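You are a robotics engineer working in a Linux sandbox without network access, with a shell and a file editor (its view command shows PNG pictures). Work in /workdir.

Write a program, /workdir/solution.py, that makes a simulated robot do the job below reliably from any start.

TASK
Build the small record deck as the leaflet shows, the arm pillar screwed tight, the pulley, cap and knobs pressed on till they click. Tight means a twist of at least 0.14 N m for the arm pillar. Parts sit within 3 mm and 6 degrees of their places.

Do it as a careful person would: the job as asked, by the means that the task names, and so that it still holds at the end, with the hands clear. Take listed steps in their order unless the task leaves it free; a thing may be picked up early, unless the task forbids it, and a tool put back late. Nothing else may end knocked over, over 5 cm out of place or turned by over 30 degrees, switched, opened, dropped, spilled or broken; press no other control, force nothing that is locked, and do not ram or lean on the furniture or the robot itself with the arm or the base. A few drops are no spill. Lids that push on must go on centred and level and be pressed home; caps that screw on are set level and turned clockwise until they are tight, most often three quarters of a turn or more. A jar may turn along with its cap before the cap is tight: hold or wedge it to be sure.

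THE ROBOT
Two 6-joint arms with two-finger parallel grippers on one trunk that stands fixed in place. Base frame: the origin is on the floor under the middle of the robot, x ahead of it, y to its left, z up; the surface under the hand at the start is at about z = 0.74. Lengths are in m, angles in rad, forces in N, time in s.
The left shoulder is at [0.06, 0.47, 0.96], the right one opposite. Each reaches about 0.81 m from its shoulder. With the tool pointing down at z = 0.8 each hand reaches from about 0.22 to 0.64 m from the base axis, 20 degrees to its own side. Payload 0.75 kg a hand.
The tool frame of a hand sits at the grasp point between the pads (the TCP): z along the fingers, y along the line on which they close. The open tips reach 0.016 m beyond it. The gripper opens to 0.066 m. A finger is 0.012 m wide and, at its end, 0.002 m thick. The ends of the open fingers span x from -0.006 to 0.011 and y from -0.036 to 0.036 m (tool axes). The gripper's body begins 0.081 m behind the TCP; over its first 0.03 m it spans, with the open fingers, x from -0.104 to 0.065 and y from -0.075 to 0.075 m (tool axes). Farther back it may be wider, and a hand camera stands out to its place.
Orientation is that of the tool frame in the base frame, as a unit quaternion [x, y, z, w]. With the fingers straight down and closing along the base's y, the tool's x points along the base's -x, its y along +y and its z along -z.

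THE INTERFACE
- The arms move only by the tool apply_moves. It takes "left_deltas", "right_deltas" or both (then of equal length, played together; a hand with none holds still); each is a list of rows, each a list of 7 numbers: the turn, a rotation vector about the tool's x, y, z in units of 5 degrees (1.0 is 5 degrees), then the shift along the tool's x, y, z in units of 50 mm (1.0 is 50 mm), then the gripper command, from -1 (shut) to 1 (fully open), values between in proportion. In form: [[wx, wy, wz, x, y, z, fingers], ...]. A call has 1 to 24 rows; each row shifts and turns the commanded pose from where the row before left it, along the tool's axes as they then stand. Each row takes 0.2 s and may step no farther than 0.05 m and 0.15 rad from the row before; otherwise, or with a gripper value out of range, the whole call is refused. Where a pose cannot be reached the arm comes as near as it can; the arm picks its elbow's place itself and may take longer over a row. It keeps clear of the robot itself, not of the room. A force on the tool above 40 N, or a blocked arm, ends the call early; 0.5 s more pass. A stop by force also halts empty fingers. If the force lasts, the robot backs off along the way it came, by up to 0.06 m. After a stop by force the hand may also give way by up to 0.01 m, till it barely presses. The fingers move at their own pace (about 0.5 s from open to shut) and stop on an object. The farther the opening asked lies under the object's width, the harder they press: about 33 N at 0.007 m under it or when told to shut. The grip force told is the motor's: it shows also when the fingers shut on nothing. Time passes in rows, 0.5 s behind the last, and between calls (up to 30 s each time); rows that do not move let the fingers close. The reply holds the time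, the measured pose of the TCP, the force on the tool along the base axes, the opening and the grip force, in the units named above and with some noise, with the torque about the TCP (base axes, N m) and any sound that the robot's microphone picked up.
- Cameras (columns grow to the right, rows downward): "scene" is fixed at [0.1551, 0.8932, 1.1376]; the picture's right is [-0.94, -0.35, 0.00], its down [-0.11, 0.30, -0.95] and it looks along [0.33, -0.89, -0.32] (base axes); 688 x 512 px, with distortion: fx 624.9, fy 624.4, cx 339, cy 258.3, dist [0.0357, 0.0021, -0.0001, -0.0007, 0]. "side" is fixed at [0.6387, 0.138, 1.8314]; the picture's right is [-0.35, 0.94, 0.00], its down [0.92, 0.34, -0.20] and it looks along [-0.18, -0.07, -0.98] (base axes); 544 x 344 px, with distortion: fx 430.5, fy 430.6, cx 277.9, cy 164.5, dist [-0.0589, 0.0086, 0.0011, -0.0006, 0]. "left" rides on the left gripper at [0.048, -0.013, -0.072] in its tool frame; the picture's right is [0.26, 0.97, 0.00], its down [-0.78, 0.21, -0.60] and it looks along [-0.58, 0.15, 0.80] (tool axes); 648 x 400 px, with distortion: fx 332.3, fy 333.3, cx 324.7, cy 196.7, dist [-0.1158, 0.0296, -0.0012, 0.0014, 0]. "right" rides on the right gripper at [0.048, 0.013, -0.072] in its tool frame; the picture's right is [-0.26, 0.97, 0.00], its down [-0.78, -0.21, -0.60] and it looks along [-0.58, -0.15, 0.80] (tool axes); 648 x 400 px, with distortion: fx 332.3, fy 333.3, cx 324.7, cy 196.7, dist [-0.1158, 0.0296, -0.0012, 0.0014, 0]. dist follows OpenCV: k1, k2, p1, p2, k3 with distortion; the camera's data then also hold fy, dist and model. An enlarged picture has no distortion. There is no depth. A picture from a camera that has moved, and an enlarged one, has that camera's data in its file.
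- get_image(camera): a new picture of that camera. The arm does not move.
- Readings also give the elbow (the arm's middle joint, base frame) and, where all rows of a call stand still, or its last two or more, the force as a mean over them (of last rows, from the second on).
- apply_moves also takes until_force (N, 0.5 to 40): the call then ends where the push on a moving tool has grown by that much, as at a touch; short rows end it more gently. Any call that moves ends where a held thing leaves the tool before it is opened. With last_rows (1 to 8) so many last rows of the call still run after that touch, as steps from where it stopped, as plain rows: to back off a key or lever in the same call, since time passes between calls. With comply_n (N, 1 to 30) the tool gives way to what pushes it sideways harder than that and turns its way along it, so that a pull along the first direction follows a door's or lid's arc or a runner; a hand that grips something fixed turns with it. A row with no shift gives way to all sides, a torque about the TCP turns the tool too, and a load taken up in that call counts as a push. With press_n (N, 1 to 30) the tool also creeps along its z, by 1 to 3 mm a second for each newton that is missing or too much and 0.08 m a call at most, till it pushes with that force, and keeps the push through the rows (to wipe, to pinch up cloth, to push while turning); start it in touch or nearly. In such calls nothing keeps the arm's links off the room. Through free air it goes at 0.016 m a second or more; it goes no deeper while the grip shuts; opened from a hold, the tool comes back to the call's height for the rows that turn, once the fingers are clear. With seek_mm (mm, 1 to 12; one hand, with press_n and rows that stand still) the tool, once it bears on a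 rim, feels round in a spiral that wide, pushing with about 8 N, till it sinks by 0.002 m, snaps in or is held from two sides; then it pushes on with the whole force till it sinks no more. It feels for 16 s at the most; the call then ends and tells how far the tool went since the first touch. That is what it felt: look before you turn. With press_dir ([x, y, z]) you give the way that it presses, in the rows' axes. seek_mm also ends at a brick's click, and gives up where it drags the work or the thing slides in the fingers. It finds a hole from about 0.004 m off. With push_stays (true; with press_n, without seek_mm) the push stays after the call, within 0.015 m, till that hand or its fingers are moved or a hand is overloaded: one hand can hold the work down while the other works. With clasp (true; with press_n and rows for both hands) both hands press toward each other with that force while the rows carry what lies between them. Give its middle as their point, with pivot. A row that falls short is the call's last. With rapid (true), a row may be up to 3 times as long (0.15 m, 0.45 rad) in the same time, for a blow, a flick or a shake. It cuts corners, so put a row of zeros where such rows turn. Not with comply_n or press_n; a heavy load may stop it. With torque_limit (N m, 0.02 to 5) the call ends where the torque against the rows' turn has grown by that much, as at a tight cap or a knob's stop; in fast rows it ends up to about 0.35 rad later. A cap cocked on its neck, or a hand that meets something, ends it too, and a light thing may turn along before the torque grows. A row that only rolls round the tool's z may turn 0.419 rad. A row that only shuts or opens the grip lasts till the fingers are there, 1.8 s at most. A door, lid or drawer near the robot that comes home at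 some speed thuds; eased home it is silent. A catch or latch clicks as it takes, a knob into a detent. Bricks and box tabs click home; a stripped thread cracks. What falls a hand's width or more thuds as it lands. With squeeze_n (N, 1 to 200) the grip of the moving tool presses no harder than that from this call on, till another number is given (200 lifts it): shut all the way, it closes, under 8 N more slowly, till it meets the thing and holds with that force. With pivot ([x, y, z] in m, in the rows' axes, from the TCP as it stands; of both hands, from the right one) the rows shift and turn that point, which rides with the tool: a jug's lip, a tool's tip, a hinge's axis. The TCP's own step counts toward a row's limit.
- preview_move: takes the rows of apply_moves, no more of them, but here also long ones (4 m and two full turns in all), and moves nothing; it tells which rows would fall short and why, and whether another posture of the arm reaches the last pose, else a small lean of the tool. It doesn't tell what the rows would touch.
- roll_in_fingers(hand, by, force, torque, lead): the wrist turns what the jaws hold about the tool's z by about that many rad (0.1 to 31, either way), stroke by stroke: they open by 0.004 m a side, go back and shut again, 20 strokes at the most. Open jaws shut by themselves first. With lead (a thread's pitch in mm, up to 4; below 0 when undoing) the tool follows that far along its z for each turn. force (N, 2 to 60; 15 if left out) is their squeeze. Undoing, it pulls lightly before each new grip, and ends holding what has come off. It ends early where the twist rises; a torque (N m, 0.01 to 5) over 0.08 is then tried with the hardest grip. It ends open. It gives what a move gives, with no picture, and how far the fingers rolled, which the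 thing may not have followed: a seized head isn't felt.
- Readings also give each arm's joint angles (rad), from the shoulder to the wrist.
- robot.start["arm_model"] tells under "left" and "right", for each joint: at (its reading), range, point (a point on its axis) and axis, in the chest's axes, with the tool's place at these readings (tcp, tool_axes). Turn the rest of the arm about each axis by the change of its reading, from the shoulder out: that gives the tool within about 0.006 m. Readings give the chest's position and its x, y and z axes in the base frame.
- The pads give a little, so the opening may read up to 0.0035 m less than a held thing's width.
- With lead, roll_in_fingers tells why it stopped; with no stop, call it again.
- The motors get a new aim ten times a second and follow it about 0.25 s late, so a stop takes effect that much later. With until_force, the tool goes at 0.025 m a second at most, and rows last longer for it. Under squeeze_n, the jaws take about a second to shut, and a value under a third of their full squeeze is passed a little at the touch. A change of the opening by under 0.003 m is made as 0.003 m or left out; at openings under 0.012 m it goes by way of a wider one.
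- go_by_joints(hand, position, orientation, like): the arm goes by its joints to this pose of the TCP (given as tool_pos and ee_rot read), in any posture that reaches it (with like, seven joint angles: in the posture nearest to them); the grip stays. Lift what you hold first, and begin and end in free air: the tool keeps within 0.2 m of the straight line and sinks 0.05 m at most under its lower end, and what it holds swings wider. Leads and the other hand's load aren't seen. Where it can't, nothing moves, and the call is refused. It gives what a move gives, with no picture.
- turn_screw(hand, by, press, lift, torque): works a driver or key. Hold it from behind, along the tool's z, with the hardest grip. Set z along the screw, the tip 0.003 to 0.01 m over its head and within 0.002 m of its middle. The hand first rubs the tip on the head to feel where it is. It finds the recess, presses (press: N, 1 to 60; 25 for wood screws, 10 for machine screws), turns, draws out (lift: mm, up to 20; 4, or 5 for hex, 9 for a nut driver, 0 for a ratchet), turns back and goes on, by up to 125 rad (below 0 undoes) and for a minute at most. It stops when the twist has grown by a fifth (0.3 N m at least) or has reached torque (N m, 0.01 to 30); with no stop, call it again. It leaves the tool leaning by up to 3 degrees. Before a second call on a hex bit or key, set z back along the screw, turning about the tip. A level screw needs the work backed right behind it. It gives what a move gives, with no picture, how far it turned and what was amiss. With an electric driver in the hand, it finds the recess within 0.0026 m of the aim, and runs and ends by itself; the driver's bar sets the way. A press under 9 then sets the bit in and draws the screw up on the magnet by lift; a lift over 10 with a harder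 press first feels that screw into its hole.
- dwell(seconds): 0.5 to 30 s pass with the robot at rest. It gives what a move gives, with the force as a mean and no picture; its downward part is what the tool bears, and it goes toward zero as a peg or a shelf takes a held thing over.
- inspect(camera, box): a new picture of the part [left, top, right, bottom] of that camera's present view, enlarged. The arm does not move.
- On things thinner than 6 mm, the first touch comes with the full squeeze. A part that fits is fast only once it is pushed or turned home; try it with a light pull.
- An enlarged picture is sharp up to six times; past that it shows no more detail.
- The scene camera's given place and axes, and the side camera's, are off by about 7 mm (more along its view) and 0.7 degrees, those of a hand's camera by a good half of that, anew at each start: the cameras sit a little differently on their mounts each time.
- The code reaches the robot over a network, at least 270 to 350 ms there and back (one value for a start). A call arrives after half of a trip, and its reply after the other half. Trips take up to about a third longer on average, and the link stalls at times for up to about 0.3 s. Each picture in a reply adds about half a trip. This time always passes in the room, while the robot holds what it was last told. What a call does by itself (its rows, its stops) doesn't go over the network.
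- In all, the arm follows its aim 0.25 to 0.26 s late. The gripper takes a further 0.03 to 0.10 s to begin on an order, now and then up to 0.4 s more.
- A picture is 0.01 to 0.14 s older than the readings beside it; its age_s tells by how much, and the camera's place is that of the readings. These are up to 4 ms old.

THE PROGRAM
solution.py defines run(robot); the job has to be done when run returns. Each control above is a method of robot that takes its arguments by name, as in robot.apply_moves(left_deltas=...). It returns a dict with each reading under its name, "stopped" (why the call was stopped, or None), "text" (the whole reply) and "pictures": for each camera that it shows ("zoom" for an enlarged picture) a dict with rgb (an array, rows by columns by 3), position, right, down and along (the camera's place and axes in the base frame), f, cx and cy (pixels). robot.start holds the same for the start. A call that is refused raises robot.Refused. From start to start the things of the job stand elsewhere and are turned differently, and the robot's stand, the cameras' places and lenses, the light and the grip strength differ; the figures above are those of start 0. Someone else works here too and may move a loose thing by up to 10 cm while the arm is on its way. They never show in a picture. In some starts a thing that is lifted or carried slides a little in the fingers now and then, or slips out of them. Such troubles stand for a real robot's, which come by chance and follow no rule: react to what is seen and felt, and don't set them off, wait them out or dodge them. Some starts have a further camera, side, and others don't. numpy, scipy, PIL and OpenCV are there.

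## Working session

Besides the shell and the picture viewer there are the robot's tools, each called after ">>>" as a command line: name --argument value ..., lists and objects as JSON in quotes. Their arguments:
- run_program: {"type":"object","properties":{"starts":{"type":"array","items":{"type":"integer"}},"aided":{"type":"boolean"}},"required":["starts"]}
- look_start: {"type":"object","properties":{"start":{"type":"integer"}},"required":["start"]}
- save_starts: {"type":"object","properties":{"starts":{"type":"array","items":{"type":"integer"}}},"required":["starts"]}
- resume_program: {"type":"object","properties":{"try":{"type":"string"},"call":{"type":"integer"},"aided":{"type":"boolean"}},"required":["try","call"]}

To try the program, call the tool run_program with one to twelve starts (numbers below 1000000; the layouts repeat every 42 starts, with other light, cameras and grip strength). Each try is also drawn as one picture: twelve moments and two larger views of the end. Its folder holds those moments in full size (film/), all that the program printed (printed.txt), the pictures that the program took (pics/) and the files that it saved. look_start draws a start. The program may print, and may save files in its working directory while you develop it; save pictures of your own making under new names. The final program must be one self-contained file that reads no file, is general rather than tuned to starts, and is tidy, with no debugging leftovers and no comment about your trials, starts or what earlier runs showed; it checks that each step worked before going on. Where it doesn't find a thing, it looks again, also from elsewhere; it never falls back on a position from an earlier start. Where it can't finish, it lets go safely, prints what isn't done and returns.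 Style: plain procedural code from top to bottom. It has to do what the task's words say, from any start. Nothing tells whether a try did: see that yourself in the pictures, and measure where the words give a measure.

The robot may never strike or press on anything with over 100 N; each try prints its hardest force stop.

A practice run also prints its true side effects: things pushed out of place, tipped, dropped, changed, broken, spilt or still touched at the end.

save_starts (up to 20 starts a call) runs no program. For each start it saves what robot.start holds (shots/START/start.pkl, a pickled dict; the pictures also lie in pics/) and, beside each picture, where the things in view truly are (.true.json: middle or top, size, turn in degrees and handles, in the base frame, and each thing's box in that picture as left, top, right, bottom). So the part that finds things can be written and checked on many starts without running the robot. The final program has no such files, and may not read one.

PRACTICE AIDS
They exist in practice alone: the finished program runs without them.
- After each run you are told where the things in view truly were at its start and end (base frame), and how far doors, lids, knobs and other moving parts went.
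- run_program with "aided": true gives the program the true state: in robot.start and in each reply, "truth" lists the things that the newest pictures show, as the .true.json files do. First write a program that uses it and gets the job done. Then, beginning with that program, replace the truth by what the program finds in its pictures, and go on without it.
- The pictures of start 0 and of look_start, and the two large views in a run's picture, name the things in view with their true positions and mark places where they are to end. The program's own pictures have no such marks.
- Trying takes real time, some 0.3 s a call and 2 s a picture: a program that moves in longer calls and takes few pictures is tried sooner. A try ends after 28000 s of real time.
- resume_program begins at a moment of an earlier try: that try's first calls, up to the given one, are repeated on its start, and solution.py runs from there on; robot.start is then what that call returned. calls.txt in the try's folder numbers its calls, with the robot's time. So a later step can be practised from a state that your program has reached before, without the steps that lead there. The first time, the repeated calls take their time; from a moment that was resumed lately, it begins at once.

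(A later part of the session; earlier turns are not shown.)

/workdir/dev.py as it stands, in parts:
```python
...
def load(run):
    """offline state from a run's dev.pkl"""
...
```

View /workdir/tmp/m.png

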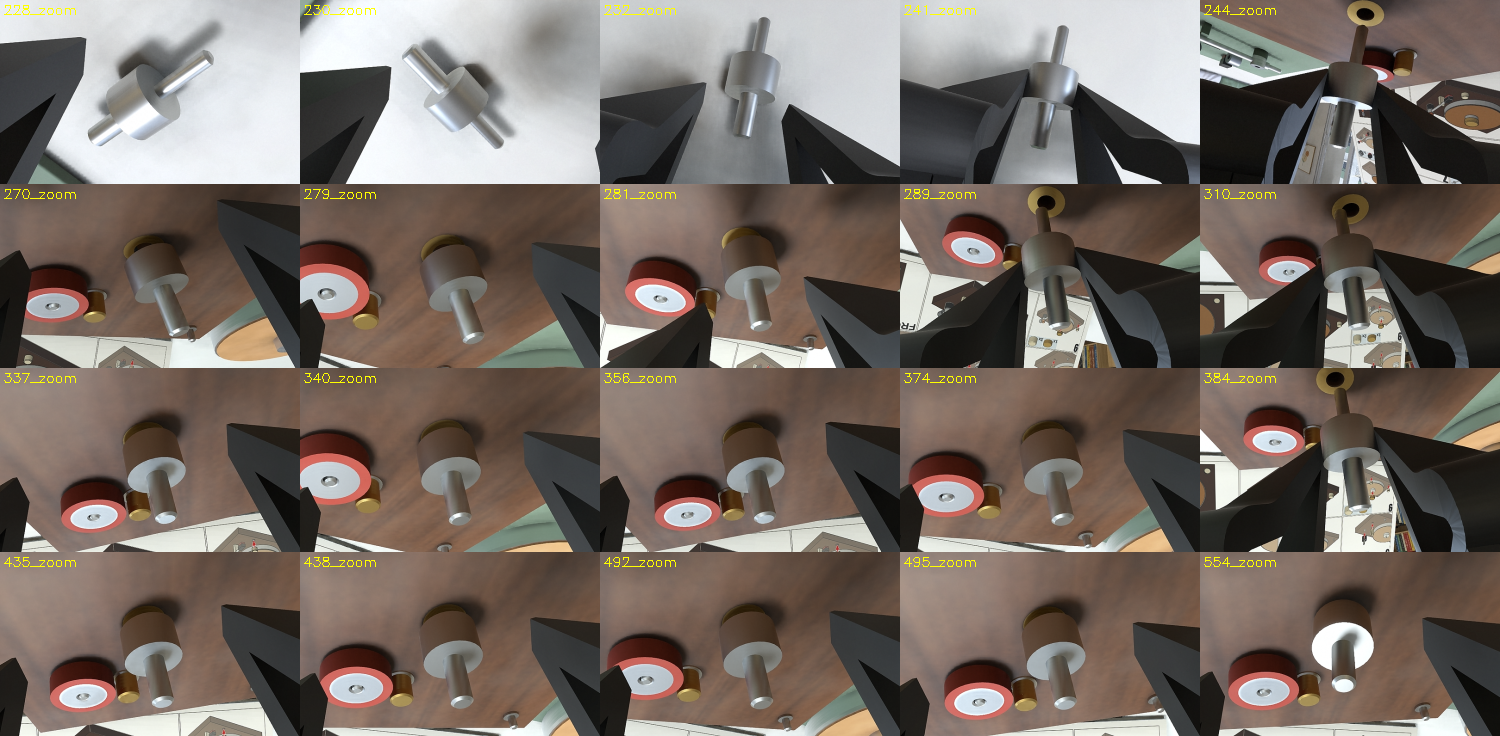

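```bash
cd /workdir; cat src/j_finding.py
```

```text
# ---------------------------------------------------------------- finding the parts
# Colours are judged against the board's green, as ranges of log(red / green), log(blue / green) and log(brightness).

COLOURS = {
    "black": ((0.04, 0.22), (0.03, 0.22), (-3, -0.35)), "brass": ((0.12, 0.36), (-0.7, -0.13), (-1.2, 1)),
    "cream": ((0.11, 0.22), (-0.11, 0.02), (-0.45, 0.9)), "metal": ((0.05, 0.18), (0.07, 0.28), (-1.4, 1)),
    "orange": ((0.48, 1.2), (-0.9, -0.17), (-1.2, 0.7)), "red": ((0.42, 1.3), (-0.05, 0.25), (-1.6, 0.3)),
    "cork": ((0.28, 0.45), (-0.3, -0.1), (-0.6, 0.5)), "hole": ((-0.1, 1.2), (-0.9, 0.3), (-3, -0.75))}
COLOUR_SOFTNESS = (0.035, 0.04, 0.15)
SEARCH_STEP = 2 * MM
FAIR_MERIT, GOOD_MERIT, CLEAR_MERIT = 0.24, 0.37, 0.48


def learn_green(views):
    """Notes how the board looks in each hand's camera."""
    board = carry(S.board, np.mgrid[-380:381:10, -150:151:10, 0:1].reshape(3, -1).T * MM)
    for arm in S.arms:
        seen = np.vstack([sample(view.levels[0], project(view, board[shown(view, board)])[0])
                          for view in views if view.arm is arm])
        arm.green = np.median(seen[greenness(seen) > np.median(greenness(seen))], axis=0)


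def colour_map(view, colour):
    """How well each pixel of the half-size picture matches the colour, from 0 to 1."""
    if colour not in view.cache:
        red, green, blue = cv2.split(np.log((level(view, 1) + np.float32(12)) / (view.arm.green + 12)))
        tints = (red - green, blue - green, (red + green + blue) / 3)
        miss = sum(((tint - np.clip(tint, *span)) / soft) ** 2
                   for tint, span, soft in zip(tints, COLOURS[colour], COLOUR_SOFTNESS))
        view.cache[colour] = np.exp(-0.5 * miss).astype(np.float16)
    return view.cache[colour]


def colour_charts(views, colours):
    """Maps of where the views agree on each colour with edges nearby, at three heights over the ground."""
    points = carry(S.board, np.moveaxis(np.mgrid[-600:600:3, -240:240:3, 0:1][..., 0], 0, -1) * MM)
    points[..., 2] = height_at(fixed_ground(), points)
    raised = points + EZ * np.array([9, 20, 33]).reshape(3, 1, 1, 1) * MM
    charts, total = {colour: np.zeros(raised.shape[:3]) for colour in colours}, np.full(raised.shape[:3], 0.1)
    for view in views:
        distance = np.linalg.norm(raised - view.pose[:3, 3], axis=3)
        seen = distance < 0.45
        seen[seen] = shown(view, raised[seen])
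        column, row = np.round(project(view, raised[seen])[0] / 2).astype(int).T
        weight = (0.25 / np.maximum(distance[seen], 0.2)) ** 3
        busy = np.minimum(0.15 + 2.5 * cv2.GaussianBlur(edge_maps(view, 1).astype(np.float32).max(0), (0, 0), 2), 1)[row, column]
        total[seen] += weight
        for colour in colours:
            charts[colour][seen] += weight * busy * colour_map(view, colour)[row, column]
    return {colour: chart / total for colour, chart in charts.items()}, points


def likely_places(part, charts, points, near):
    """The places where a patch of the part's colour and size stands out, the clearest first; those far from `near`,
    if that is given, count for less. The tone arm is looked for on its stand as well."""
    size = (0.65 if part.colour == "red" else 0.5) * part.core.bound / (3 * MM)
    standing_out = np.max([cv2.GaussianBlur(chart, (0, 0), size) - 0.8 * cv2.GaussianBlur(chart, (0, 0), 2.5 * size)
                           for chart in charts[part.colour]], axis=0)
    if near is not None:
        standing_out *= np.interp(np.linalg.norm((points - near)[..., :2], axis=2), (0.07, 0.18), (1, 0.25))
    peaks = (standing_out >= cv2.dilate(standing_out, np.ones((9, 9)))) & (standing_out > 0.12 * standing_out.max())
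    stand = [carry(S.board, HOLDERS.solids[0].centre)] * (part.name == "arm")
    return stand + list(points[peaks][np.argsort(-standing_out[peaks])])


def visible_patches(shape, T, view):
    """The pixels and colours of the sample points on those faces of the shape that the view shows."""
    points, normals, colours = shape.patches
    eye = carry(inv(T), view.pose[:3, 3])
    seen = np.flatnonzero((unit(eye - points) * normals).sum(1) > 0.25)
    seen = seen[~hidden(shape.solids, points[seen], eye) & shown(view, carry(T, points[seen]))]
    return project(view, carry(T, points[seen]))[0], colours[seen]


def lookup(maps, layers, pixels):
    spots = np.clip(np.round(pixels).astype(int), 0, np.array(maps.shape[:0:-1]) - 1)
    return maps[layers, spots[..., 1], spots[..., 0]].astype(np.float32)


def colour_matches(shape, T, view, offsets):
    """How well each visible patch has its colour, for each of these offsets in the picture."""
    pixels, colours = visible_patches(shape, T, view)
    matches = np.zeros((len(offsets), len(pixels)))
    for colour in set(colours):
        matches[:, colours == colour] = lookup(colour_map(view, colour)[None], 0, (pixels[colours == colour] + offsets[:, None]) / 2)
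    return np.where(colours == "metal", 0.65 + 0.25 * matches, matches)  # Bare metal mirrors whatever is near.


def merit(edges, colours):
    return edges * (0.25 + 0.75 * colours)


def tone_arm_orientations(part):
    """A tone arm that is looked for again may lie on its side, and either end of it may be propped up."""
    turns = [(0, 0)] if part.last_seen is None else [(pitch, roll) for pitch in (-22, -10, 2, 14, 26) for roll in (0, 90)]
    ways = [R for pitch, roll in turns for R in headings(part, rot(EX * pitch * DEG) @ rot(EY * roll * DEG), 60)]
    if part.pose is None:
        return ways
    return [R for R in ways if abs(R[2, 1]) < 0.1 or R[:, 1] @ part.pose[:3, 1] > 0.95] + [part.pose[:3, :3]]


def orientations(part, place):
    """The ways in which the part may lie at this place: level, tipped over the board's edge, as it is thought to lie
    or, near where it was lost, leaning on something."""
    if part.name == "arm":
        return tone_arm_orientations(part)
    level_ways = [R for stance in part.stances for R in headings(part, stance, 18)]
    local, tipped = carry(inv(S.board), place), []
    for axis, half in ((EX, 0.39), (EY, 0.16)):
        if abs(abs(local @ axis) - half) < 0.022 and part.radius < 0.05:
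            tipped += [(np.cross(EZ, S.board[:3, :3] @ axis * np.sign(local @ axis)), R) for R in level_ways[:19]]
    if part.pose is None and part.last_seen is not None and norm((place - part.last_seen)[:2]) < 0.1:
        tipped = [(hinge, R) for hinge in (EX, EY, -EX, -EY) for R in level_ways]
    turns = level_ways + [rot(hinge * tilt * DEG) @ R for hinge, R in tipped for tilt in (18, 38)]
    return turns if part.pose is None else turns + [part.pose[:3, :3]]


def pose_guesses(part, views, place, reach, ground):
    """For each orientation, the best pose of the part on the ground within reach of the place; the best first."""
    steps = np.arange(-reach, reach + 1e-6, SEARCH_STEP)
    shifts, guesses = np.array([(x, y, 0) for x in steps for y in steps]), []
    for R in orientations(part, place):
        T = frame((place - R @ part.core.centre) * (1, 1, 0), R)
        corners = carry(T, part.skin if part.name == "arm" else part.shape.corners)
        shifts[:, 2] = (height_at(ground, corners + shifts[:, None]) - corners[:, 2]).max(1)
        rise = EZ * np.median(shifts[:, 2])
        T, edges, colours = shifted(T, rise), [], []
        for view in views:
            _, pixels, normals, depth = visible_edges(part.shape, T, view, 3)
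            if len(pixels) < 8:
                continue
            core = carry(T, part.core.centre)
            offsets = project(view, core + shifts - rise)[0] - project(view, core)[0]
            n = int(np.clip(np.round(np.log2(0.7 * SEARCH_STEP * view.f / np.median(depth))), 0, 4))
            every = len(pixels) // 60 + 1
            ways = np.round(np.arctan2(normals[::every, 1], normals[::every, 0]) / (np.pi / 8)).astype(int) % 8
            edges.append(lookup(edge_maps(view, n), ways, (pixels[::every] + offsets[:, None]) / 2 ** n + 1))
            colours.append(colour_matches(part.shape, T, view, offsets))
        if edges:
            edges, colours = np.hstack(edges), np.hstack(colours)
            scores = merit(edges.sum(1) / (edges.shape[1] + 10), colours.sum(1) / (colours.shape[1] + 1))
            guesses.append((scores.max(), shifted(T, shifts[scores.argmax()] - rise)))
    return sorted(guesses, key=lambda guess: -guess[0])


def judge(part, pose, views):
    """The merit of a pose by its edges and the colours inside them; each view may be off by a millimetre or two.
    It is marked down if a whole piece of the shape is not to be seen."""
    fits = [fit_pose(part.shape, pose, [view], stiffness(1.5 * MM, 0.01), np.array([1.3, 0.8, 0.5]) * MM) for view in views]
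    colours = np.hstack([colour_matches(part.shape, fit.pose, view, np.zeros((1, 2))) for fit, view in zip(fits, views)])
    counts = np.array([min(fit.count, 120) for fit in fits])
    edges = np.exp(counts @ np.log([fit.score + 0.01 for fit in fits]) / (counts.sum() + 1e-9))
    pieces, matches = np.hstack([np.zeros((2, 0))] + [
        (term.edges[:, 12], best_matches(term, 0 * term.size, 0.8 * MM)[1]) for fit in fits for term in fit.terms])
    weakest = min((matches[pieces == n].mean() for n in set(pieces) - {-1} if (pieces == n).mean() > 0.12), default=1)
    edges *= np.interp(weakest, (0.12, 0.35), (0.55, 1)) * counts.sum() / (counts.sum() + 10)
    return merit(edges, colours.sum() / (colours.size + 1))


def about(T, point, prior):
    """A prior on the twist of a point of the thing, restated for the twist of the thing's frame."""
    lever = np.eye(6)
    lever[:3, 3:] = np.cross(T[:3, :3] @ point, np.eye(3))
    return lever.T @ prior @ lever


def refine(part, views, guess):
    prior = about(guess, part.middle, stiffness((4 * MM, 4 * MM, 2 * MM), (0.12, 0.12, 0.2)))
    widths = np.array([4, 2.5, 2, 1.3, 1][0 if part.radius > 0.05 else 2:]) * MM
    turns = (0, -7 * DEG, 7 * DEG) if 0.025 < part.radius < 0.05 and abs(guess[2, 2]) < 0.9 else (0,)
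    starts = [turned_about(guess, carry(guess, part.core.centre), turn) for turn in turns]
    fit = max((fit_pose(part.shape, T, views, prior, widths, guess) for T in starts), key=lambda fit: fit.score)
    fit.merit = judge(part, fit.pose, views) * (0.9 if fit.pose[2, 2] < -0.7 and not part.two_faced else 1)
    if part.name == "arm" and part.pose is None and part.last_seen is not None:
        fit.merit *= 0.83  # Among so many orientations, some long edge will look much like its tube.
    return fit


def views_of(place, radius, views, things):
    """The nearest views that show the place, with only those blockers that may hide something within the radius."""
    found = []
    for view in sorted(views, key=lambda view: norm(view.pose[:3, 3] - place)):
        eye, near = view.pose[:3, 3], []
        for shape, T in view.blockers + things:
            offsets = carry(T, [solid.centre for solid in shape.solids]) - eye
            along = np.clip(offsets @ unit(place - eye), 0, norm(place - eye))
            aside = np.linalg.norm(offsets - np.outer(along, unit(place - eye)), axis=1) - radius * along / norm(place - eye)
            solids = [solid for solid, gap in zip(shape.solids, aside) if gap < solid.bound]
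            near += [(SimpleNamespace(solids=solids), T)] if solids else []
        view = SimpleNamespace(**{**vars(view), "blockers": near})
        if len(found) < 5 and shown(view, place + EZ * np.array([[0.012], [0.02]])).any():
            found.append(view)
    return found


def search_part(part, views, places, reach, lift=0.0):
    """The best fit of the part near any of these places, on or this much above the ground; None if no view shows them."""
    ground, things = fixed_ground() + lift, bodies([part])[2:]
    sights = [views_of(place, part.radius * 1.5 + reach + 0.02, views, things) for place in places]
    guesses = [(score - 0.02 * rank, T, own) for place, own in zip(places, sights)
               for rank, (score, T) in enumerate(pose_guesses(part, own[:3], place, reach, ground)[:5])]
    fits = [refine(part, own, T) for _, T, own in sorted(guesses, key=lambda guess: -guess[0])[:10]]
    return max(fits, key=lambda fit: fit.merit, default=None)


def ruled_out(part, place):
    """Whether another part is known to lie at this place, or a look from near has not shown this one there."""
    others = [(carry(pose_of(other), other.core.centre), 0.85 * other.core.bound) for other in S.parts
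              if other is not part and other.pose is not None and not (other.name == "platter" and other.mounted)]
    return any(norm((middle - place)[:2]) < radius for middle, radius in others + [(spot, 0.015) for spot in part.not_at])


def find_parts(views, near=None):
    """Looks in these views for all parts whose place isn't known: clear fits at likely places count first, then
    clear fits elsewhere, then faint ones."""
    missing = sorted([part for part in S.parts if part.pose is None], key=lambda part: -part.radius)
    charts, points = colour_charts([facing(view, bodies()[2:]) for view in views], {part.colour for part in missing})
    for least, counts, reach in ((GOOD_MERIT, [6], 14), (GOOD_MERIT, [6, 16, 28], 14), (GOOD_MERIT, [6], 30), (0.17, [8], 14)):
        for part in missing:
            places = [place for place in likely_places(part, charts, points, near) if not ruled_out(part, place)]
            for first, last in zip([0] + counts, counts):
                if part.pose is None and places[first:last]:
                    fit = search_part(part, views, places[first:last], reach * MM + 0.1 * part.core.bound)
                    if fit and fit.merit > least:
                        part.pose = fit.pose
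                        part.fit = fit
```

```bash
cd /workdir && cat src/c_vision.py; grep -n "END_FOR_END" src/*.py | head; grep -n "^def shot" -A28 src/g_looking.py; grep -n "^def facing" -A10 src/*.py
```

```text
# ---------------------------------------------------------------- pictures and edge fitting

def make_view(picture, pose=None):
    """A picture with its lens and its camera's pose (x right, y down, z along the view)."""
    if pose is None:
        pose = given_camera(picture)
    return SimpleNamespace(
        pose=pose, f=picture["f"], fy=picture.get("fy", picture["f"]), cx=picture["cx"], cy=picture["cy"],
        dist=np.array(picture.get("dist", np.zeros(5)), float), rgb=picture["rgb"], blockers=[],
        levels=[np.ascontiguousarray(picture["rgb"], np.uint8)], cache={})


def given_camera(picture):
    u, _, vt = np.linalg.svd(np.c_[picture["right"], picture["down"], picture["along"]])
    return frame(picture["position"], u @ vt)


def project(view, points):
    """Pixels and depths of points."""
    local = (np.atleast_2d(points) - view.pose[:3, 3]) @ view.pose[:3, :3]
    depth = np.maximum(local[:, 2], 1e-4)
    x, y = local[:, 0] / depth, local[:, 1] / depth
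    k1, k2, p1, p2, _ = view.dist
    r2 = x * x + y * y
    bend = 1 + k1 * np.minimum(r2, 2.5) + k2 * np.minimum(r2, 2.5) ** 2
    u = view.f * (x * bend + 2 * p1 * x * y + p2 * (r2 + 2 * x * x)) + view.cx
    v = view.fy * (y * bend + p1 * (r2 + 2 * y * y) + 2 * p2 * x * y) + view.cy
    return np.c_[u, v], depth


def rays(view, pixels):
    lens = np.array([[view.f, 0, view.cx], [0, view.fy, view.cy], [0, 0, 1]])
    flat = cv2.undistortPoints(np.array(pixels, float).reshape(-1, 1, 2), lens, view.dist).reshape(-1, 2)
    return unit(np.c_[flat, np.ones(len(flat))] @ view.pose[:3, :3].T)


def on_level(view, pixels, height):
    """Where the pixels' rays meet a level plane."""
    ray, eye = rays(view, pixels), view.pose[:3, 3]
    return eye + ray * ((height - eye[2]) / np.minimum(ray[:, 2], -1e-3))[:, None]


def in_picture(view, pixels, margin=2):
    rows, columns = view.rgb.shape[:2]
    return (pixels >= margin).all(1) & (pixels[:, 0] < columns - 1 - margin) & (pixels[:, 1] < rows - 1 - margin)


def level(view, n):
    while len(view.levels) <= n:
        view.levels.append(cv2.pyrDown(view.levels[-1]))
    return view.levels[n]


def sample(image, pixels):
    if not pixels.size:
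        return np.zeros(pixels.shape[:-1] + image.shape[2:], np.float32)
    flat = np.ascontiguousarray(pixels.reshape(len(pixels), -1, 2), np.float32)
    values = cv2.remap(image, flat, None, cv2.INTER_LINEAR, borderMode=cv2.BORDER_REPLICATE)
    return values.reshape(pixels.shape[:-1] + image.shape[2:]).astype(np.float32)


def hidden(solids, points, eye, slack=0.15 * MM):
    """Which points the solids hide from the eye; all in the solids' own frame."""
    way = eye - points
    blocked = np.zeros(len(points), bool)
    for solid in solids:
        offset = solid.centre - points
        along = np.clip((offset * way).sum(1) / (way * way).sum(1), 0, 1)
        near = np.flatnonzero((((offset - along[:, None] * way) ** 2).sum(1) < solid.bound ** 2) & ~blocked)
        if not len(near):
            continue
        p, d = points[near], way[near]
        gap, rate = solid.offsets - slack - p @ solid.normals.T, d @ solid.normals.T
        t = gap / np.where(np.abs(rate) < 1e-12, 1e-12, rate)
        enter = np.where(rate <= -1e-12, t, 0).max(1).clip(0)
        leave = np.where(rate > -1e-12, t, 1).min(1).clip(None, 1)
        if solid.radius:
            p, d = p - solid.centre, d - np.outer(d @ solid.axis, solid.axis)
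            p = p - np.outer(p @ solid.axis, solid.axis)
            a, b = (d * d).sum(1) + 1e-15, (p * d).sum(1)
            root = np.sqrt(np.maximum(b * b - a * ((p * p).sum(1) - (solid.radius - slack) ** 2), 0))
            enter, leave = np.maximum(enter, (-b - root) / a), np.minimum(leave, (-b + root) / a)
        blocked[near] = enter < leave
    return blocked


def unblocked(view, points):
    free = np.ones(len(points), bool)
    for shape, T in view.blockers:
        back = inv(T)
        free &= ~hidden(shape.solids, carry(back, points), carry(back, view.pose[:3, 3]))
    return free


def visible_edges(shape, T, view, spacing):
    """Points about `spacing` pixels apart on the edges that the view shows, with their normals in the picture."""
    eye = carry(inv(T), view.pose[:3, 3])
    edges = shape.edges
    sight = unit(eye - edges[:, 0:3])
    edges = [edges[np.maximum((sight * edges[:, 6:9]).sum(1), (sight * edges[:, 9:12]).sum(1)) > 0.03]]
    for start, axis, length, radius, tag in shape.barrels:
        across = eye - start - axis * ((eye - start) @ axis)
        if norm(across) > 1.3 * radius:
            cosine, toward = radius / norm(across), unit(across)
            for side in (-1, 1):
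                out = cosine * toward + side * np.sqrt(1 - cosine ** 2) * np.cross(axis, toward)
                edges.append(line(start + radius * out, start + radius * out + length * axis, out, out, tag))
    edges = np.vstack(edges)
    points = carry(T, edges[:, :3])
    pixels, depth = project(view, points)
    step = project(view, points + edges[:, 3:6] @ T[:3, :3].T)[0] - pixels
    length = np.linalg.norm(step, axis=1) * (in_picture(view, pixels) & (depth > 0.02))
    keep = np.flatnonzero(np.diff(np.floor(np.cumsum(np.minimum(length / spacing, 1))), prepend=0) > 0)
    keep = keep[~hidden(shape.solids, edges[keep, :3], eye)]
    keep = keep[unblocked(view, points[keep])]
    return edges[keep], pixels[keep], unit(step[keep])[:, ::-1] * (1, -1), depth[keep]


def edge_candidates(view, pixels, normals, reach):
    """Offsets (pixels) and strengths (0 to 1) of the colour steps along each normal."""
    n = int(np.clip(np.ceil(np.log2(reach / 14)), 0, 4))
    scale = 2 ** n
    half = int(np.ceil(reach / scale / 0.7)) + 2
    offsets = np.arange(-half, half + 1) * 0.7
    lines = pixels[:, None] / scale + normals[:, None] * offsets[None, :, None]
    along = normals[:, None, ::-1] * (1, -1)
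    profile = sum(sample(level(view, n), lines + k * along) for k in (-1.3, 0, 1.3)) / 3
    slope = profile[:, 2:] - profile[:, :-2]
    contrast = np.linalg.norm(slope, axis=2)
    relative = contrast / np.sqrt(profile[:, 1:-1].mean(2) + 25)
    before, here, after = contrast[:, :-2], contrast[:, 1:-1], contrast[:, 2:]
    peak = (here > before) & (here >= after)
    fraction = 0.5 * (before - after) / np.minimum(before - 2 * here + after, -1e-3)
    strength = relative[:, 1:-1] ** 2
    strength = strength / (strength + 1.0 + 0.05 * strength.max(1, keepdims=True))
    return (offsets[2:-2] + 0.7 * fraction * peak) * scale, strength * peak


def edge_terms(shape, T, view, reach, spacing):
    """Edge candidates of one view, in metres at the object, and how a twist of T moves the model's edges."""
    edges, pixels, normals, depth = visible_edges(shape, T, view, spacing)
    if len(edges) < 3:
        return None
    size = depth / view.f
    offsets, strengths = edge_candidates(view, pixels, normals, max(reach / np.median(size), 2.5))
    points = carry(T, edges[:, :3])
    slopes = np.stack([((project(view, points + 1e-5 * e)[0] - pixels) * normals).sum(1) for e in np.eye(3)], 1)
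    slopes *= size[:, None] / 1e-5
    return SimpleNamespace(offsets=offsets * size[:, None], strengths=strengths, size=size, edges=edges,
                           pixels=pixels, jacobian=np.c_[slopes, np.cross(points - T[:3, 3], slopes)])


def best_matches(term, predicted, width):
    """For each edge point: its likeliest offset, and how good that match is."""
    width = np.maximum(width, 0.8 * term.size)[:, None]
    merit = term.strengths * np.exp(-0.5 * ((term.offsets - predicted[:, None]) / width) ** 2)
    rows, best = np.arange(len(merit)), merit.argmax(1)
    return term.offsets[rows, best], merit[rows, best], width[:, 0]


def stiffness(shift, turn):
    """A prior's information matrix from its spreads along and about the frame's axes."""
    return np.diag(np.r_[np.ones(3) * shift, np.ones(3) * turn] ** -2.0)


def fit_pose(shape, T, views, prior, widths, anchor=None, spacing=4):
    """Moves T so that the shape's edges meet those in the views, in rounds of narrowing widths."""
    anchor = T if anchor is None else anchor
    result = SimpleNamespace(pose=T, score=0.0, count=0, information=prior, terms=[])
    for width in widths:
        terms = [t for t in (edge_terms(shape, T, v, 2.5 * width, spacing) for v in views) if t]
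        if not terms:
            return result
        twist, pull = np.zeros(6), twist_between(T, anchor)
        for narrow in (1, 0.8, 0.6):
            information, gradient, merits = prior.copy(), prior @ pull, []
            for term in terms:
                offsets, merit, used = best_matches(term, term.jacobian @ twist, width * narrow)
                weighted = term.jacobian * (merit / (4 * used ** 2 + (used / MM * used) ** 2 * 8))[:, None]
                information += weighted.T @ term.jacobian
                gradient += weighted.T @ offsets
                merits.append(merit)
            twist = np.linalg.solve(information, gradient)
        T = nudged(T, twist)
        merits = np.concatenate(merits)
        result = SimpleNamespace(pose=T, score=float(merits.mean()), count=len(merits),
                                 information=information, terms=terms)
    return result


def edge_maps(view, n):
    """Edge strength of a pyramid level across eight directions, spread by about a pixel."""
    if ("edges", n) not in view.cache:
        image = cv2.GaussianBlur(level(view, n).astype(np.float32), (0, 0), 0.6)
        gx, gy = (cv2.Sobel(image, -1, dx, 1 - dx, scale=0.175) for dx in (1, 0))
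        light = image.mean(2) + 25
        xx, xy, yy = ((a * b).sum(2) / light for a, b in ((gx, gx), (gx, gy), (gy, gy)))
        maps = []
        for a in np.arange(8) * np.pi / 8:
            across = np.cos(a) ** 2 * xx + np.sin(2 * a) * xy + np.sin(a) ** 2 * yy
            maps.append(np.pad(across * (across / (xx + yy + 1e-6)) ** 3 / (xx + yy + 2.0), 1))
        view.cache["edges", n] = np.array(maps, np.float16)
    return view.cache["edges", n]


def shift_search(shape, T, view, reach, grain, count=1):
    """The best poses among those that T takes as the camera pans; reach and grain are metres at the object."""
    eye = view.pose[:3, 3]
    edges, pixels, normals, depth = visible_edges(shape, T, view, 2)
    if len(edges) < 8:
        return []
    size = np.median(depth) / view.f
    n = int(np.clip(np.round(np.log2(grain / size)), 0, 4))
    pick = np.linspace(0, len(edges) - 1, min(len(edges), 260)).astype(int)
    half = int(np.ceil(reach / size / 2 ** n))
    maps = edge_maps(view, n)
    bins = np.round(np.arctan2(normals[pick, 1], normals[pick, 0]) / (np.pi / 8)).astype(int) % 8
    spots, steps = np.round(pixels[pick] / 2 ** n).astype(int) + 1, np.arange(-half, half + 1)
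    rows = np.clip(spots[:, 1, None] + steps, 0, maps.shape[1] - 1)
    columns = np.clip(spots[:, 0, None] + steps, 0, maps.shape[2] - 1)
    scores = maps[bins[:, None, None], rows[:, :, None], columns[:, None, :]].mean(0, dtype=np.float32)
    peaks = np.argwhere(scores >= cv2.dilate(scores, np.ones((3, 3))))
    peaks = peaks[np.argsort(-scores[peaks[:, 0], peaks[:, 1]])[:count]]
    middle, found = pixels.mean(0), []
    for row, column in peaks:
        pan = swing(*rays(view, [middle, middle + (np.array([column, row]) - half) * 2 ** n]))
        found.append((float(scores[row, column]), frame(eye + pan @ (T[:3, 3] - eye), pan @ T[:3, :3])))
    return found

src/a_geometry.py:62:END_FOR_END = np.diag([-1.0, -1, 1, 1])
src/g_looking.py:233:                  for view in views) for turn in (np.eye(4), END_FOR_END)]
src/k_handling.py:23:        cartridge, carry(END_FOR_END, 1.5 * points - 0.5 * eye), carry(END_FOR_END, eye), -0.4 * MM)]
src/k_handling.py:43:            evidence += cartridge_evidence(part, pose, view) - cartridge_evidence(part, pose @ END_FOR_END, view)
src/k_handling.py:47:    part.pose = part.pose @ END_FOR_END if evidence < 0 else part.pose
src/m_room.py:8:POST = SimpleNamespace(symmetries=np.array([np.eye(4), END_FOR_END]), mass=0,
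24:def shot(arm, points=None):
25-    """A picture from a hand's camera: its whole view, or an enlarged part round these points."""
26-    view = outlook(arm, true_tool(arm))
27-    if points is None:
28-        picture = listen(S.robot.get_image(camera=arm.name))["pictures"][arm.name]
29-        arm.q = joints_at(arm, given_camera(picture) @ inv(arm.given_mount), arm.q)
30-    else:
31-        pixels, size = project(view, points)[0], np.array(view.rgb.shape[1::-1])
32-        half = size / 2 * np.clip((np.ptp(pixels, axis=0) / size).max() * 1.1 + 0.03, 0.25, 0.95)
33-        middle = np.clip((pixels.min(0) + pixels.max(0)) / 2, half, size - half)
34-        box = [int(value) for value in np.r_[middle - half, middle + half]]
35-        picture = listen(S.robot.inspect(camera=arm.name, box=box))["pictures"]["zoom"]
36-        camera = chain(arm, arm.q)[0] @ arm.given_mount
37-        arm.q = joints_at(arm, frame(picture["position"], camera[:3, :3]) @ inv(arm.given_mount), arm.q)
38-        view.pan = frame(R=(inv(chain(arm, arm.q)[0] @ arm.given_mount) @ given_camera(picture))[:3, :3])
39-    view = SimpleNamespace(**{**vars(view), **vars(make_view(picture)), "q": arm.q})
40-    place_view(view, true_tool(arm))
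41-    return view
42-
43-
44-def place_view(view, tool):
45-    view.tool, view.pose = tool, tool @ view.arm.mount @ view.pan
46-    view.blockers = [(shape, tool @ T) for shape, T in view.carried]
47-
48-
49-def facing(view, things):
50-    """The view with these further things hiding what lies behind them."""
51-    return SimpleNamespace(**{**vars(view), "blockers": view.blockers + things})
52-
src/g_looking.py:49:def facing(view, things):
src/g_looking.py-50-    """The view with these further things hiding what lies behind them."""
src/g_looking.py-51-    return SimpleNamespace(**{**vars(view), "blockers": view.blockers + things})
src/g_looking.py-52-
src/g_looking.py-53-
src/g_looking.py-54-def fit_mount(arm, views):
src/g_looking.py-55-    """Finds how the camera sits on the hand from its pictures of the open fingers."""
src/g_looking.py-56-    views = [SimpleNamespace(**{**vars(view), "pose": arm.given_mount, "blockers": []}) for view in views]
src/g_looking.py-57-    shape, eye = finger_edges(arm.gap), arm.given_mount[:3, 3]
src/g_looking.py-58-    lever = np.eye(6)
src/g_looking.py-59-    lever[:3, 3:] = np.cross(eye, np.eye(3))
```

```bash
cd /workdir && cat runs/054_start352490/pics/228_zoom.json; echo; grep -n "^def fit_near" -A14 src/*.py | cut -d- -f3-; cat py; sed -n 1,60p src/b_shapes.py | grep -n "^def " ; grep -n "^def cylinder" -A22 src/b_shapes.py; grep -n "^def shape_of" -A14 src/b_shapes.py;  grep -n "^def piece" -A5 src/b_shapes.py; grep -n "HUB_MOUTHS" src/b_shapes.py; python3 - <<'E'
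import glob,json
for s in range(60):
    for f in glob.glob('shots/%d/**/*.true.json'%s,recursive=True):
        d=json.load(open(f)); d=d if isinstance(d,list) else d.get('things',d)
        t=[x for x in d if 'spindle' in str(x.get('name',x))]
        if t: print(s,t[0].get('middle'),end='; '); break
E
```

```text
{"position": [0.4065, 0.4514, 0.8947], "right": [0.5861, 0.8091, -0.0421], "down": [0.6492, -0.438, 0.6218], "along": [0.4847, -0.3918, -0.7821], "f": 831.5, "cx": 424.1, "cy": 324.6, "age_s": 0.095}
src/g_looking.py:131:def fit_near(shape, expected, view, spread):
    """The best fit of a shape whose pose is known to within this covariance, from several starting poses."""
    spread = (spread + spread.T) / 2
    prior, starts = np.linalg.inv(spread), [expected]
    levers = (shape.corners ** 2).sum(1)
    reach, farthest = np.sqrt(np.trace(spread[:3, :3]) + np.trace(spread[3:, 3:]) * np.array([levers.mean(), levers.max()]) / 2)
    if farthest > 2.5 * MM:
        count = int(min(60, farthest / (0.5 * MM)))
        variances, axes = np.linalg.eigh(spread[3:, 3:])
        loosest = spread[:, 3:] @ axes[:, 2] / np.sqrt(variances[2])
        draws = np.random.default_rng(0).multivariate_normal(np.zeros(6), spread, count) * 0.7
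        draws += np.outer(np.linspace(-2.5, 2.5, count) - draws[:, 3:] @ axes[:, 2] / np.sqrt(variances[2]), loosest)
        found = [hit for draw in draws for hit in shift_search(shape, nudged(expected, draw), view, 2 * reach, min(2 * MM, reach / 4))]
        starts += [T for _, T in sorted(found, key=lambda hit: -hit[0])[:6]]
    widths = np.array([w * MM for w in (4, 2.5, 1.5, 1, 0.7, 0.4, 0.3) if w * MM < 1.5 * reach + 0.5 * MM])
#!/bin/bash
cd /workdir; rm -f tmp/a.png; PYTHONPATH=/workdir:$PYTHONPATH OPENBLAS_NUM_THREADS=1 exec python3 "$@"
7:def line(a, b, normal_a, normal_b, tag=0):
13:def circle(centre, axis, radius, face_a, face_b):
22:def piece(edges=(), solids=(), barrels=(), patches=()):
26:def convex(normals, offsets, corners, radius=0, axis=None):
32:def cylinder(radius, low, high, colour, bevel=(0, 0), at=(0, 0, 0), axis=EZ, middle=None):
51:def polyhedron(corners, colour):
32:def cylinder(radius, low, high, colour, bevel=(0, 0), at=(0, 0, 0), axis=EZ, middle=None):
33-    r, low, high, at = radius * MM, low * MM, high * MM, np.array(at) * MM
34-    edges = []
35-    for end, cut, way in ((low, bevel[0] * MM, -1), (high, bevel[1] * MM, 1)):
36-        if cut:
37-            edges.append(circle(at + axis * (end - way * cut), axis, r, (1, 0), (1, way)))
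38-        edges.append(circle(at + axis * end, axis, r - cut, (1, way if cut else 0), (0, way)))
39-    a = np.arange(16) * np.pi / 8
40-    rim = r * np.c_[np.cos(a), np.sin(a), 0 * a] @ swing(EZ, axis).T
41-    solid = convex([axis, -axis], [at @ axis + high, -at @ axis - low],
42-                   np.r_[at + rim + axis * low, at + rim + axis * high], r, axis)
43-    patches = [(at + out + axis * height, out / r, colour) for out in rim
44-               for height in np.arange(low + 3 * MM, high - 2.5 * MM, max(4 * MM, (high - low) / 6))]
45-    for share, shade in ((1 - 3 * MM / r, colour), (0.5, middle or colour))[:(radius > 5.5) + (radius > 12)]:
46-        patches += [(at + out * share + axis * end, axis * way, shade) for out in rim for end, way in ((low, -1), (high, 1))]
47-    barrel = (at + axis * (low + bevel[0] * MM), axis, high - low - sum(bevel) * MM, r)
48-    return piece(edges, [solid], [barrel] if barrel[2] > 1.5 * MM else [], patches)
49-
50-
51-def polyhedron(corners, colour):
52-    corners = np.array(corners, float) * MM
53-    solid = hull(corners / MM).solids[0]
54-    on_face = np.abs(corners @ solid.normals.T - solid.offsets).T < 0.01 * MM
96:def shape_of(*pieces):
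97-    edges = [np.c_[e[:, :12], np.full(len(e), n if p.solids else -1)] for n, p in enumerate(pieces) for e in p.edges]
98-    barrels = [b + (n,) for n, p in enumerate(pieces) for b in p.barrels]
99-    solids = [s for p in pieces for s in p.solids]
100-    patches = [np.array(column) for column in zip(*[patch for p in pieces for patch in p.patches])]
101-    return SimpleNamespace(edges=np.vstack(edges) if edges else np.zeros((0, 13)), barrels=barrels, solids=solids,
102-                           patches=patches,
103-                           corners=np.vstack([s.corners for s in solids] or [np.zeros(3)]))
104-
105-
106-# The plinth's frame: the middle of its top, x to the right and y to the back as seen from the knobs' side.
107-BEARING, IDLER_POST, MOTOR_SHAFT = (-25, 8, 0), (-66, 48.2, 0), (-75.5, 21.8, 0)
108-STUD, SOCKET, KNOB_SHAFTS = (105, 55, 0), (105, -20, 0), ((-117, -75, 0), (56, -80, 0))
109-PLINTH_TOP = 36 * MM
110-
22:def piece(edges=(), solids=(), barrels=(), patches=()):
23-    return SimpleNamespace(edges=list(edges), solids=list(solids), barrels=list(barrels), patches=list(patches))
24-
25-
26-def convex(normals, offsets, corners, radius=0, axis=None):
27-    centre = (corners.min(0) + corners.max(0)) / 2
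123:HUB_MOUTHS = ring(4.2, 16), ring(5.3, 0, -1)  # The tone arm's bore is countersunk underneath.
138:    "arm": shape_of(cylinder(11, 0, 16, "metal"), *HUB_MOUTHS,
0 None; 1 None; 2 None; 3 None; 4 None; 5 None; 6 None; 7 None; 8 None; 9 None; 10 None; 11 None; 12 None; 13 None; 14 None; 15 None; 16 None; 17 None; 18 None; 19 None; 20 None; 21 None; 22 None; 23 None; 24 None; 25 None; 26 None; 27 None; 28 None; 29 None; 30 None; 31 None; 32 None; 33 None; 34 None; 35 None; 36 None; 37 None; 38 None; 39 None; 40 None; 41 None; 
```

```bash
cd /workdir && cat src/i_planning.py; cat exp/run_a.py; cat mk
```

```text
# ---------------------------------------------------------------- planning
# A part goes to its seat in one grasp, or by way of put-downs that let it change hands or be turned over.

BACK_OFF, LIFT = 0.035, 0.04
FAIR_COST = 1.2


def list_liberties():
    """Ways of bending a grasp in a tight place, the mildest first: (cost, change of the tool's pose, finger room)."""
    pad = frame(PAD_POINTS[1])
    turns = [(0, np.zeros(3))] + [(angle / 12, axis * angle * side * DEG) for side in (-1, 1)
                                  for axis, angle in ((EX, 10), (EZ, 14), (EX, 18), (EX, 26))]
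    return sorted([(cost + 0.2 * abs(aside) + 0.2 * back + 0.05 * (12 - room),
                    frame((aside * MM, 0, -back * MM)) @ pad @ frame(R=rot(turn)) @ inv(pad), room * MM)
                   for cost, turn in turns for aside in (0, -2.5, 2.5) for back in (0, 2.5) for room in (12, 6)],
                  key=lambda liberty: liberty[0])


LIBERTIES = list_liberties()


def reach_margin(arm, T):
    q = joints_for(arm, T) - S.calibration[arm.state][:6]
    return np.minimum(q - JOINT_LOW, JOINT_HIGH - q).min(-1)


def moved(poses, shifts):
    poses = poses.copy()
    poses[..., :3, 3] += shifts
    return poses


def tool_costs(arm, tools, gap, ground, approach):
    """What speaks against each of these tool poses, which the held part reaches by the move `approach`."""
    costs, live = np.full(len(tools), np.inf), np.flatnonzero(tools[:, 2, 2] < -0.35)
    stages = np.array([tools[live], moved(tools[live], -BACK_OFF * tools[live, :3, 2]), moved(tools[live], -approach)])
    margin = np.minimum(reach_margin(arm, stages).min(0), reach_margin(arm, moved(stages[2], EZ * 0.01)))
    points, maps = hand_points(gap)
    good = margin > 0
    for every in (12, 1):
        good[good] = clearance(ground, stages[:, good], points[::every], maps[::every]).min(0) > 0.3 * MM
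    free = clearance(ground, stages[:, good], points, maps + 1).min(0)
    costs[live[good]] = (0.25 * (1 + stages[0, good, 2, 2]) + 4 * np.clip(0.25 - margin[good], 0, None) ** 2
                         + np.interp(free, np.array([-20, -2, 0, 3]) * MM, (1.0, 0.6, 0.2, 0))
                         + 0.02 * np.abs(joints_for(arm, stages[0, good])[:, 5]))
    return costs


def grasp_costs(part, grasps, pose, ground, approach=-EZ * LIFT, liberty=LIBERTIES[0]):
    """For each arm and grasp: the least cost of holding the part at this pose, and the tool pose that has it."""
    tools = pose @ part.symmetries @ (grasps.poses @ liberty[1])[:, None]
    costs = np.zeros((len(S.arms),) + tools.shape[:2])
    for n, arm in enumerate(S.arms):
        for width in set(grasps.widths):
            alike = tools[grasps.widths == width]
            costs[n, grasps.widths == width] = tool_costs(
                arm, alike.reshape(-1, 4, 4), width + liberty[2], ground, approach).reshape(alike.shape[:2])
        if part.mass:  # It is best held near the shoulder, and not rolled over on its way.
            roll = (joints_for(arm, tools) - arm.q)[..., 3::2].sum(-1) * (arm.held is part)
            costs[n] += overload(arm, tools, part.mass) + 0.3 * part.mass * np.clip(np.abs(roll) - 1, 0, None)
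    return costs.min(2) + liberty[0], tools[np.arange(len(tools)), costs.argmin(2)]


def lifting_costs(part, tools):
    """For each arm and grasp: what speaks against raising the part from these tool poses."""
    return (part.mass > 0) * np.array([overload(arm, own, part.mass) / 0.06 for arm, own in zip(S.arms, tools)]) ** 2


def seat_costs(part, grasps, ground):
    """The costs of holding the part at its seat. A hand that lies nearly flat, or one that has the tone arm by its
    tube, can't guide it straight down."""
    costs, tools = grasp_costs(part, grasps, base_pose(part) @ part.seat, ground, run_in(part))
    costs[:, (grasps.widths < 2 * TUBE_WIDTH) & (part.name == "arm")] = np.inf
    return 2 * costs + np.interp(-tools[..., 2, 2], (0.45, 0.55), (0 if part.level else 1.3, 0)), tools


def free_spots(part, ground):
    """Level places with room for the part, first those that both arms reach best. A wide part may overhang an edge."""
    spots = []
    for height in (S.board[2, 3], plinth_pose()[2, 3]):
        level, clear = (cv2.distanceTransform((rise < 0.7 * MM).astype(np.uint8), cv2.DIST_L2, 5) * MM
                        for rise in (np.abs(ground[EXACT] - height), ground[EXACT] - height))
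        grid = np.argwhere(level[::8, ::8] > min(part.radius, 0.04) + 0.008) * 8
        cramped = part.round * (clear[tuple(grid.T)] < part.radius + 0.008)
        spots.append(np.c_[grid * MM + MAP_CORNER, np.full(len(grid), height), 2 * cramped - 1.5 * np.minimum(level[tuple(grid.T)], 0.07)])
    spots, chosen = np.vstack(spots), []
    if not len(spots):
        raise Setback("there is no room to put it down")
    distances = np.array([np.linalg.norm(spots[:, :2] - arm.shoulder[:2], axis=1) for arm in S.arms])
    for unease in [distances.max(0)] * 4 + [np.abs(own - 0.5) for own in distances] * 2:
        unease = unease + spots[:, 3]
        for spot in chosen:
            unease = unease + (np.linalg.norm(spots[:, :3] - spot, axis=1) < 0.05)
        chosen.append(spots[unease.argmin(), :3])
    return chosen


def lays(part, pose, heights=(4,)):
    """The poses in which the part may be let go to end in this one: the tone arm rolls the last bit by itself."""
    rolls = (-20, 20) if part.name == "arm" and len(part.stances) > 1 else ()
    return [pose] + [shifted(pose @ rolled(roll * DEG), EZ * height * MM) for height in heights for roll in rolls]


def stop_overs(part, ground):
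    """The poses in which the part may be set down, each with the cost of getting from there to the seat, and that
    cost for each arm and grasp with the part in the hand."""
    places = []
    for spot in free_spots(part, ground):
        for stance in part.stances:
            for R in headings(part, stance, 12) if stance is not UPRIGHT or part.stands else []:
                pose = resting(part, R, spot)
                if clearance(ground, pose, part.skin, ROOMY) > -5 * MM:
                    costs, tools = grasp_costs(part, part.grasps, pose, ground)
                    laying = np.min([costs] + [grasp_costs(part, part.grasps, T, ground)[0] for T in lays(part, pose)[1:]], axis=0)
                    places.append(SimpleNamespace(pose=pose, laying=laying, lifting=costs + lifting_costs(part, tools),
                                                  risk=1.3 if part.round and abs(R[2, 2]) < 0.5 else 1.0))
    ahead = seat_costs(part, part.grasps, ground)[0]
    for _ in range(4):
        for place in places:
            place.ahead = place.risk + (place.lifting + ahead + part.grasps.costs).min()
            ahead = np.minimum(ahead, place.laying + place.ahead)
    return places, ahead


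def plan_pick(part, to_seat=True):
    """The arm, tool pose and grasp with which the best way to the seat begins, or else just the easiest;
    None if there is no way."""
    ground, pose, best = ground_map(bodies([part])), pose_of(part), None
    ahead, places = (seat_costs(part, part.grasps, ground)[0], None) if to_seat else (0 * part.mishaps, [])
    if not np.isfinite(ahead).any():
        return None
    for liberty in LIBERTIES:
        start, tools = grasp_costs(part, part.grasps, pose, ground, run_in(part) if part.mounted else -EZ * LIFT, liberty)
        start = start + lifting_costs(part, tools) + part.grasps.costs + part.mishaps
        if places is None and (start + ahead).min() > FAIR_COST:
            places, ahead = stop_overs(part, ground)
        n, grasp = np.unravel_index((start + ahead).argmin(), ahead.shape)
        if (start + ahead)[n, grasp] < (best.cost if best else np.inf):
            held = inv(tools[n, grasp] @ inv(liberty[1])) @ pose
            best = SimpleNamespace(arm=S.arms[n], tool=tools[n, grasp], grasp=grasp, part_in_hand=held, width=part.grasps.widths[grasp],
                                   room=liberty[2], cost=(start + ahead)[n, grasp], own_cost=start[n, grasp], places=places)
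        if best and best.own_cost < liberty[0] + 0.6:
            break
    return best


def plan_place(arm, places):
    """Where the held part goes next: the tool's pose, and whether that is at the part's seat. None if nowhere."""
    part, n, ground = arm.held, S.arms.index(arm), ground_map(bodies())
    grasps = SimpleNamespace(poses=inv(arm.grasp)[None], widths=np.array([arm.gap]))
    costs, tools = seat_costs(part, grasps, ground)
    options = [(costs[n, 0], tools[n, 0], True)]
    if costs[n, 0] > FAIR_COST:
        for place in places or stop_overs(part, ground)[0]:
            for pose, risk in zip(lays(part, place.pose, (4, 7.5)), (0, 0.1, 0.1, 0.7, 0.7)):
                costs, tools = grasp_costs(part, grasps, pose, ground)
                options.append((costs[n, 0] + risk + min(place.ahead, 20), tools[n, 0], False))
    cost, tool, final = min(options, key=lambda option: option[0])
    return (tool, final) if np.isfinite(cost) else None
whole_job=run
def run(robot): dev_run(robot,whole_job)
#!/bin/bash
# mk [extra.py]: builds solution.py from the sources; with an argument adds the dev hooks and that file
cd /workdir
if [ -n "$1" ]; then cat src/[a-w]_*.py src/y_dev.py "$@" > solution.py; else cat src/[a-w]_*.py > solution.py; fi
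python3 -m pyflakes solution.py 2>/dev/null | head; python3 -c "import ast;ast.parse(open('solution.py').read())"; wc -l solution.py
```

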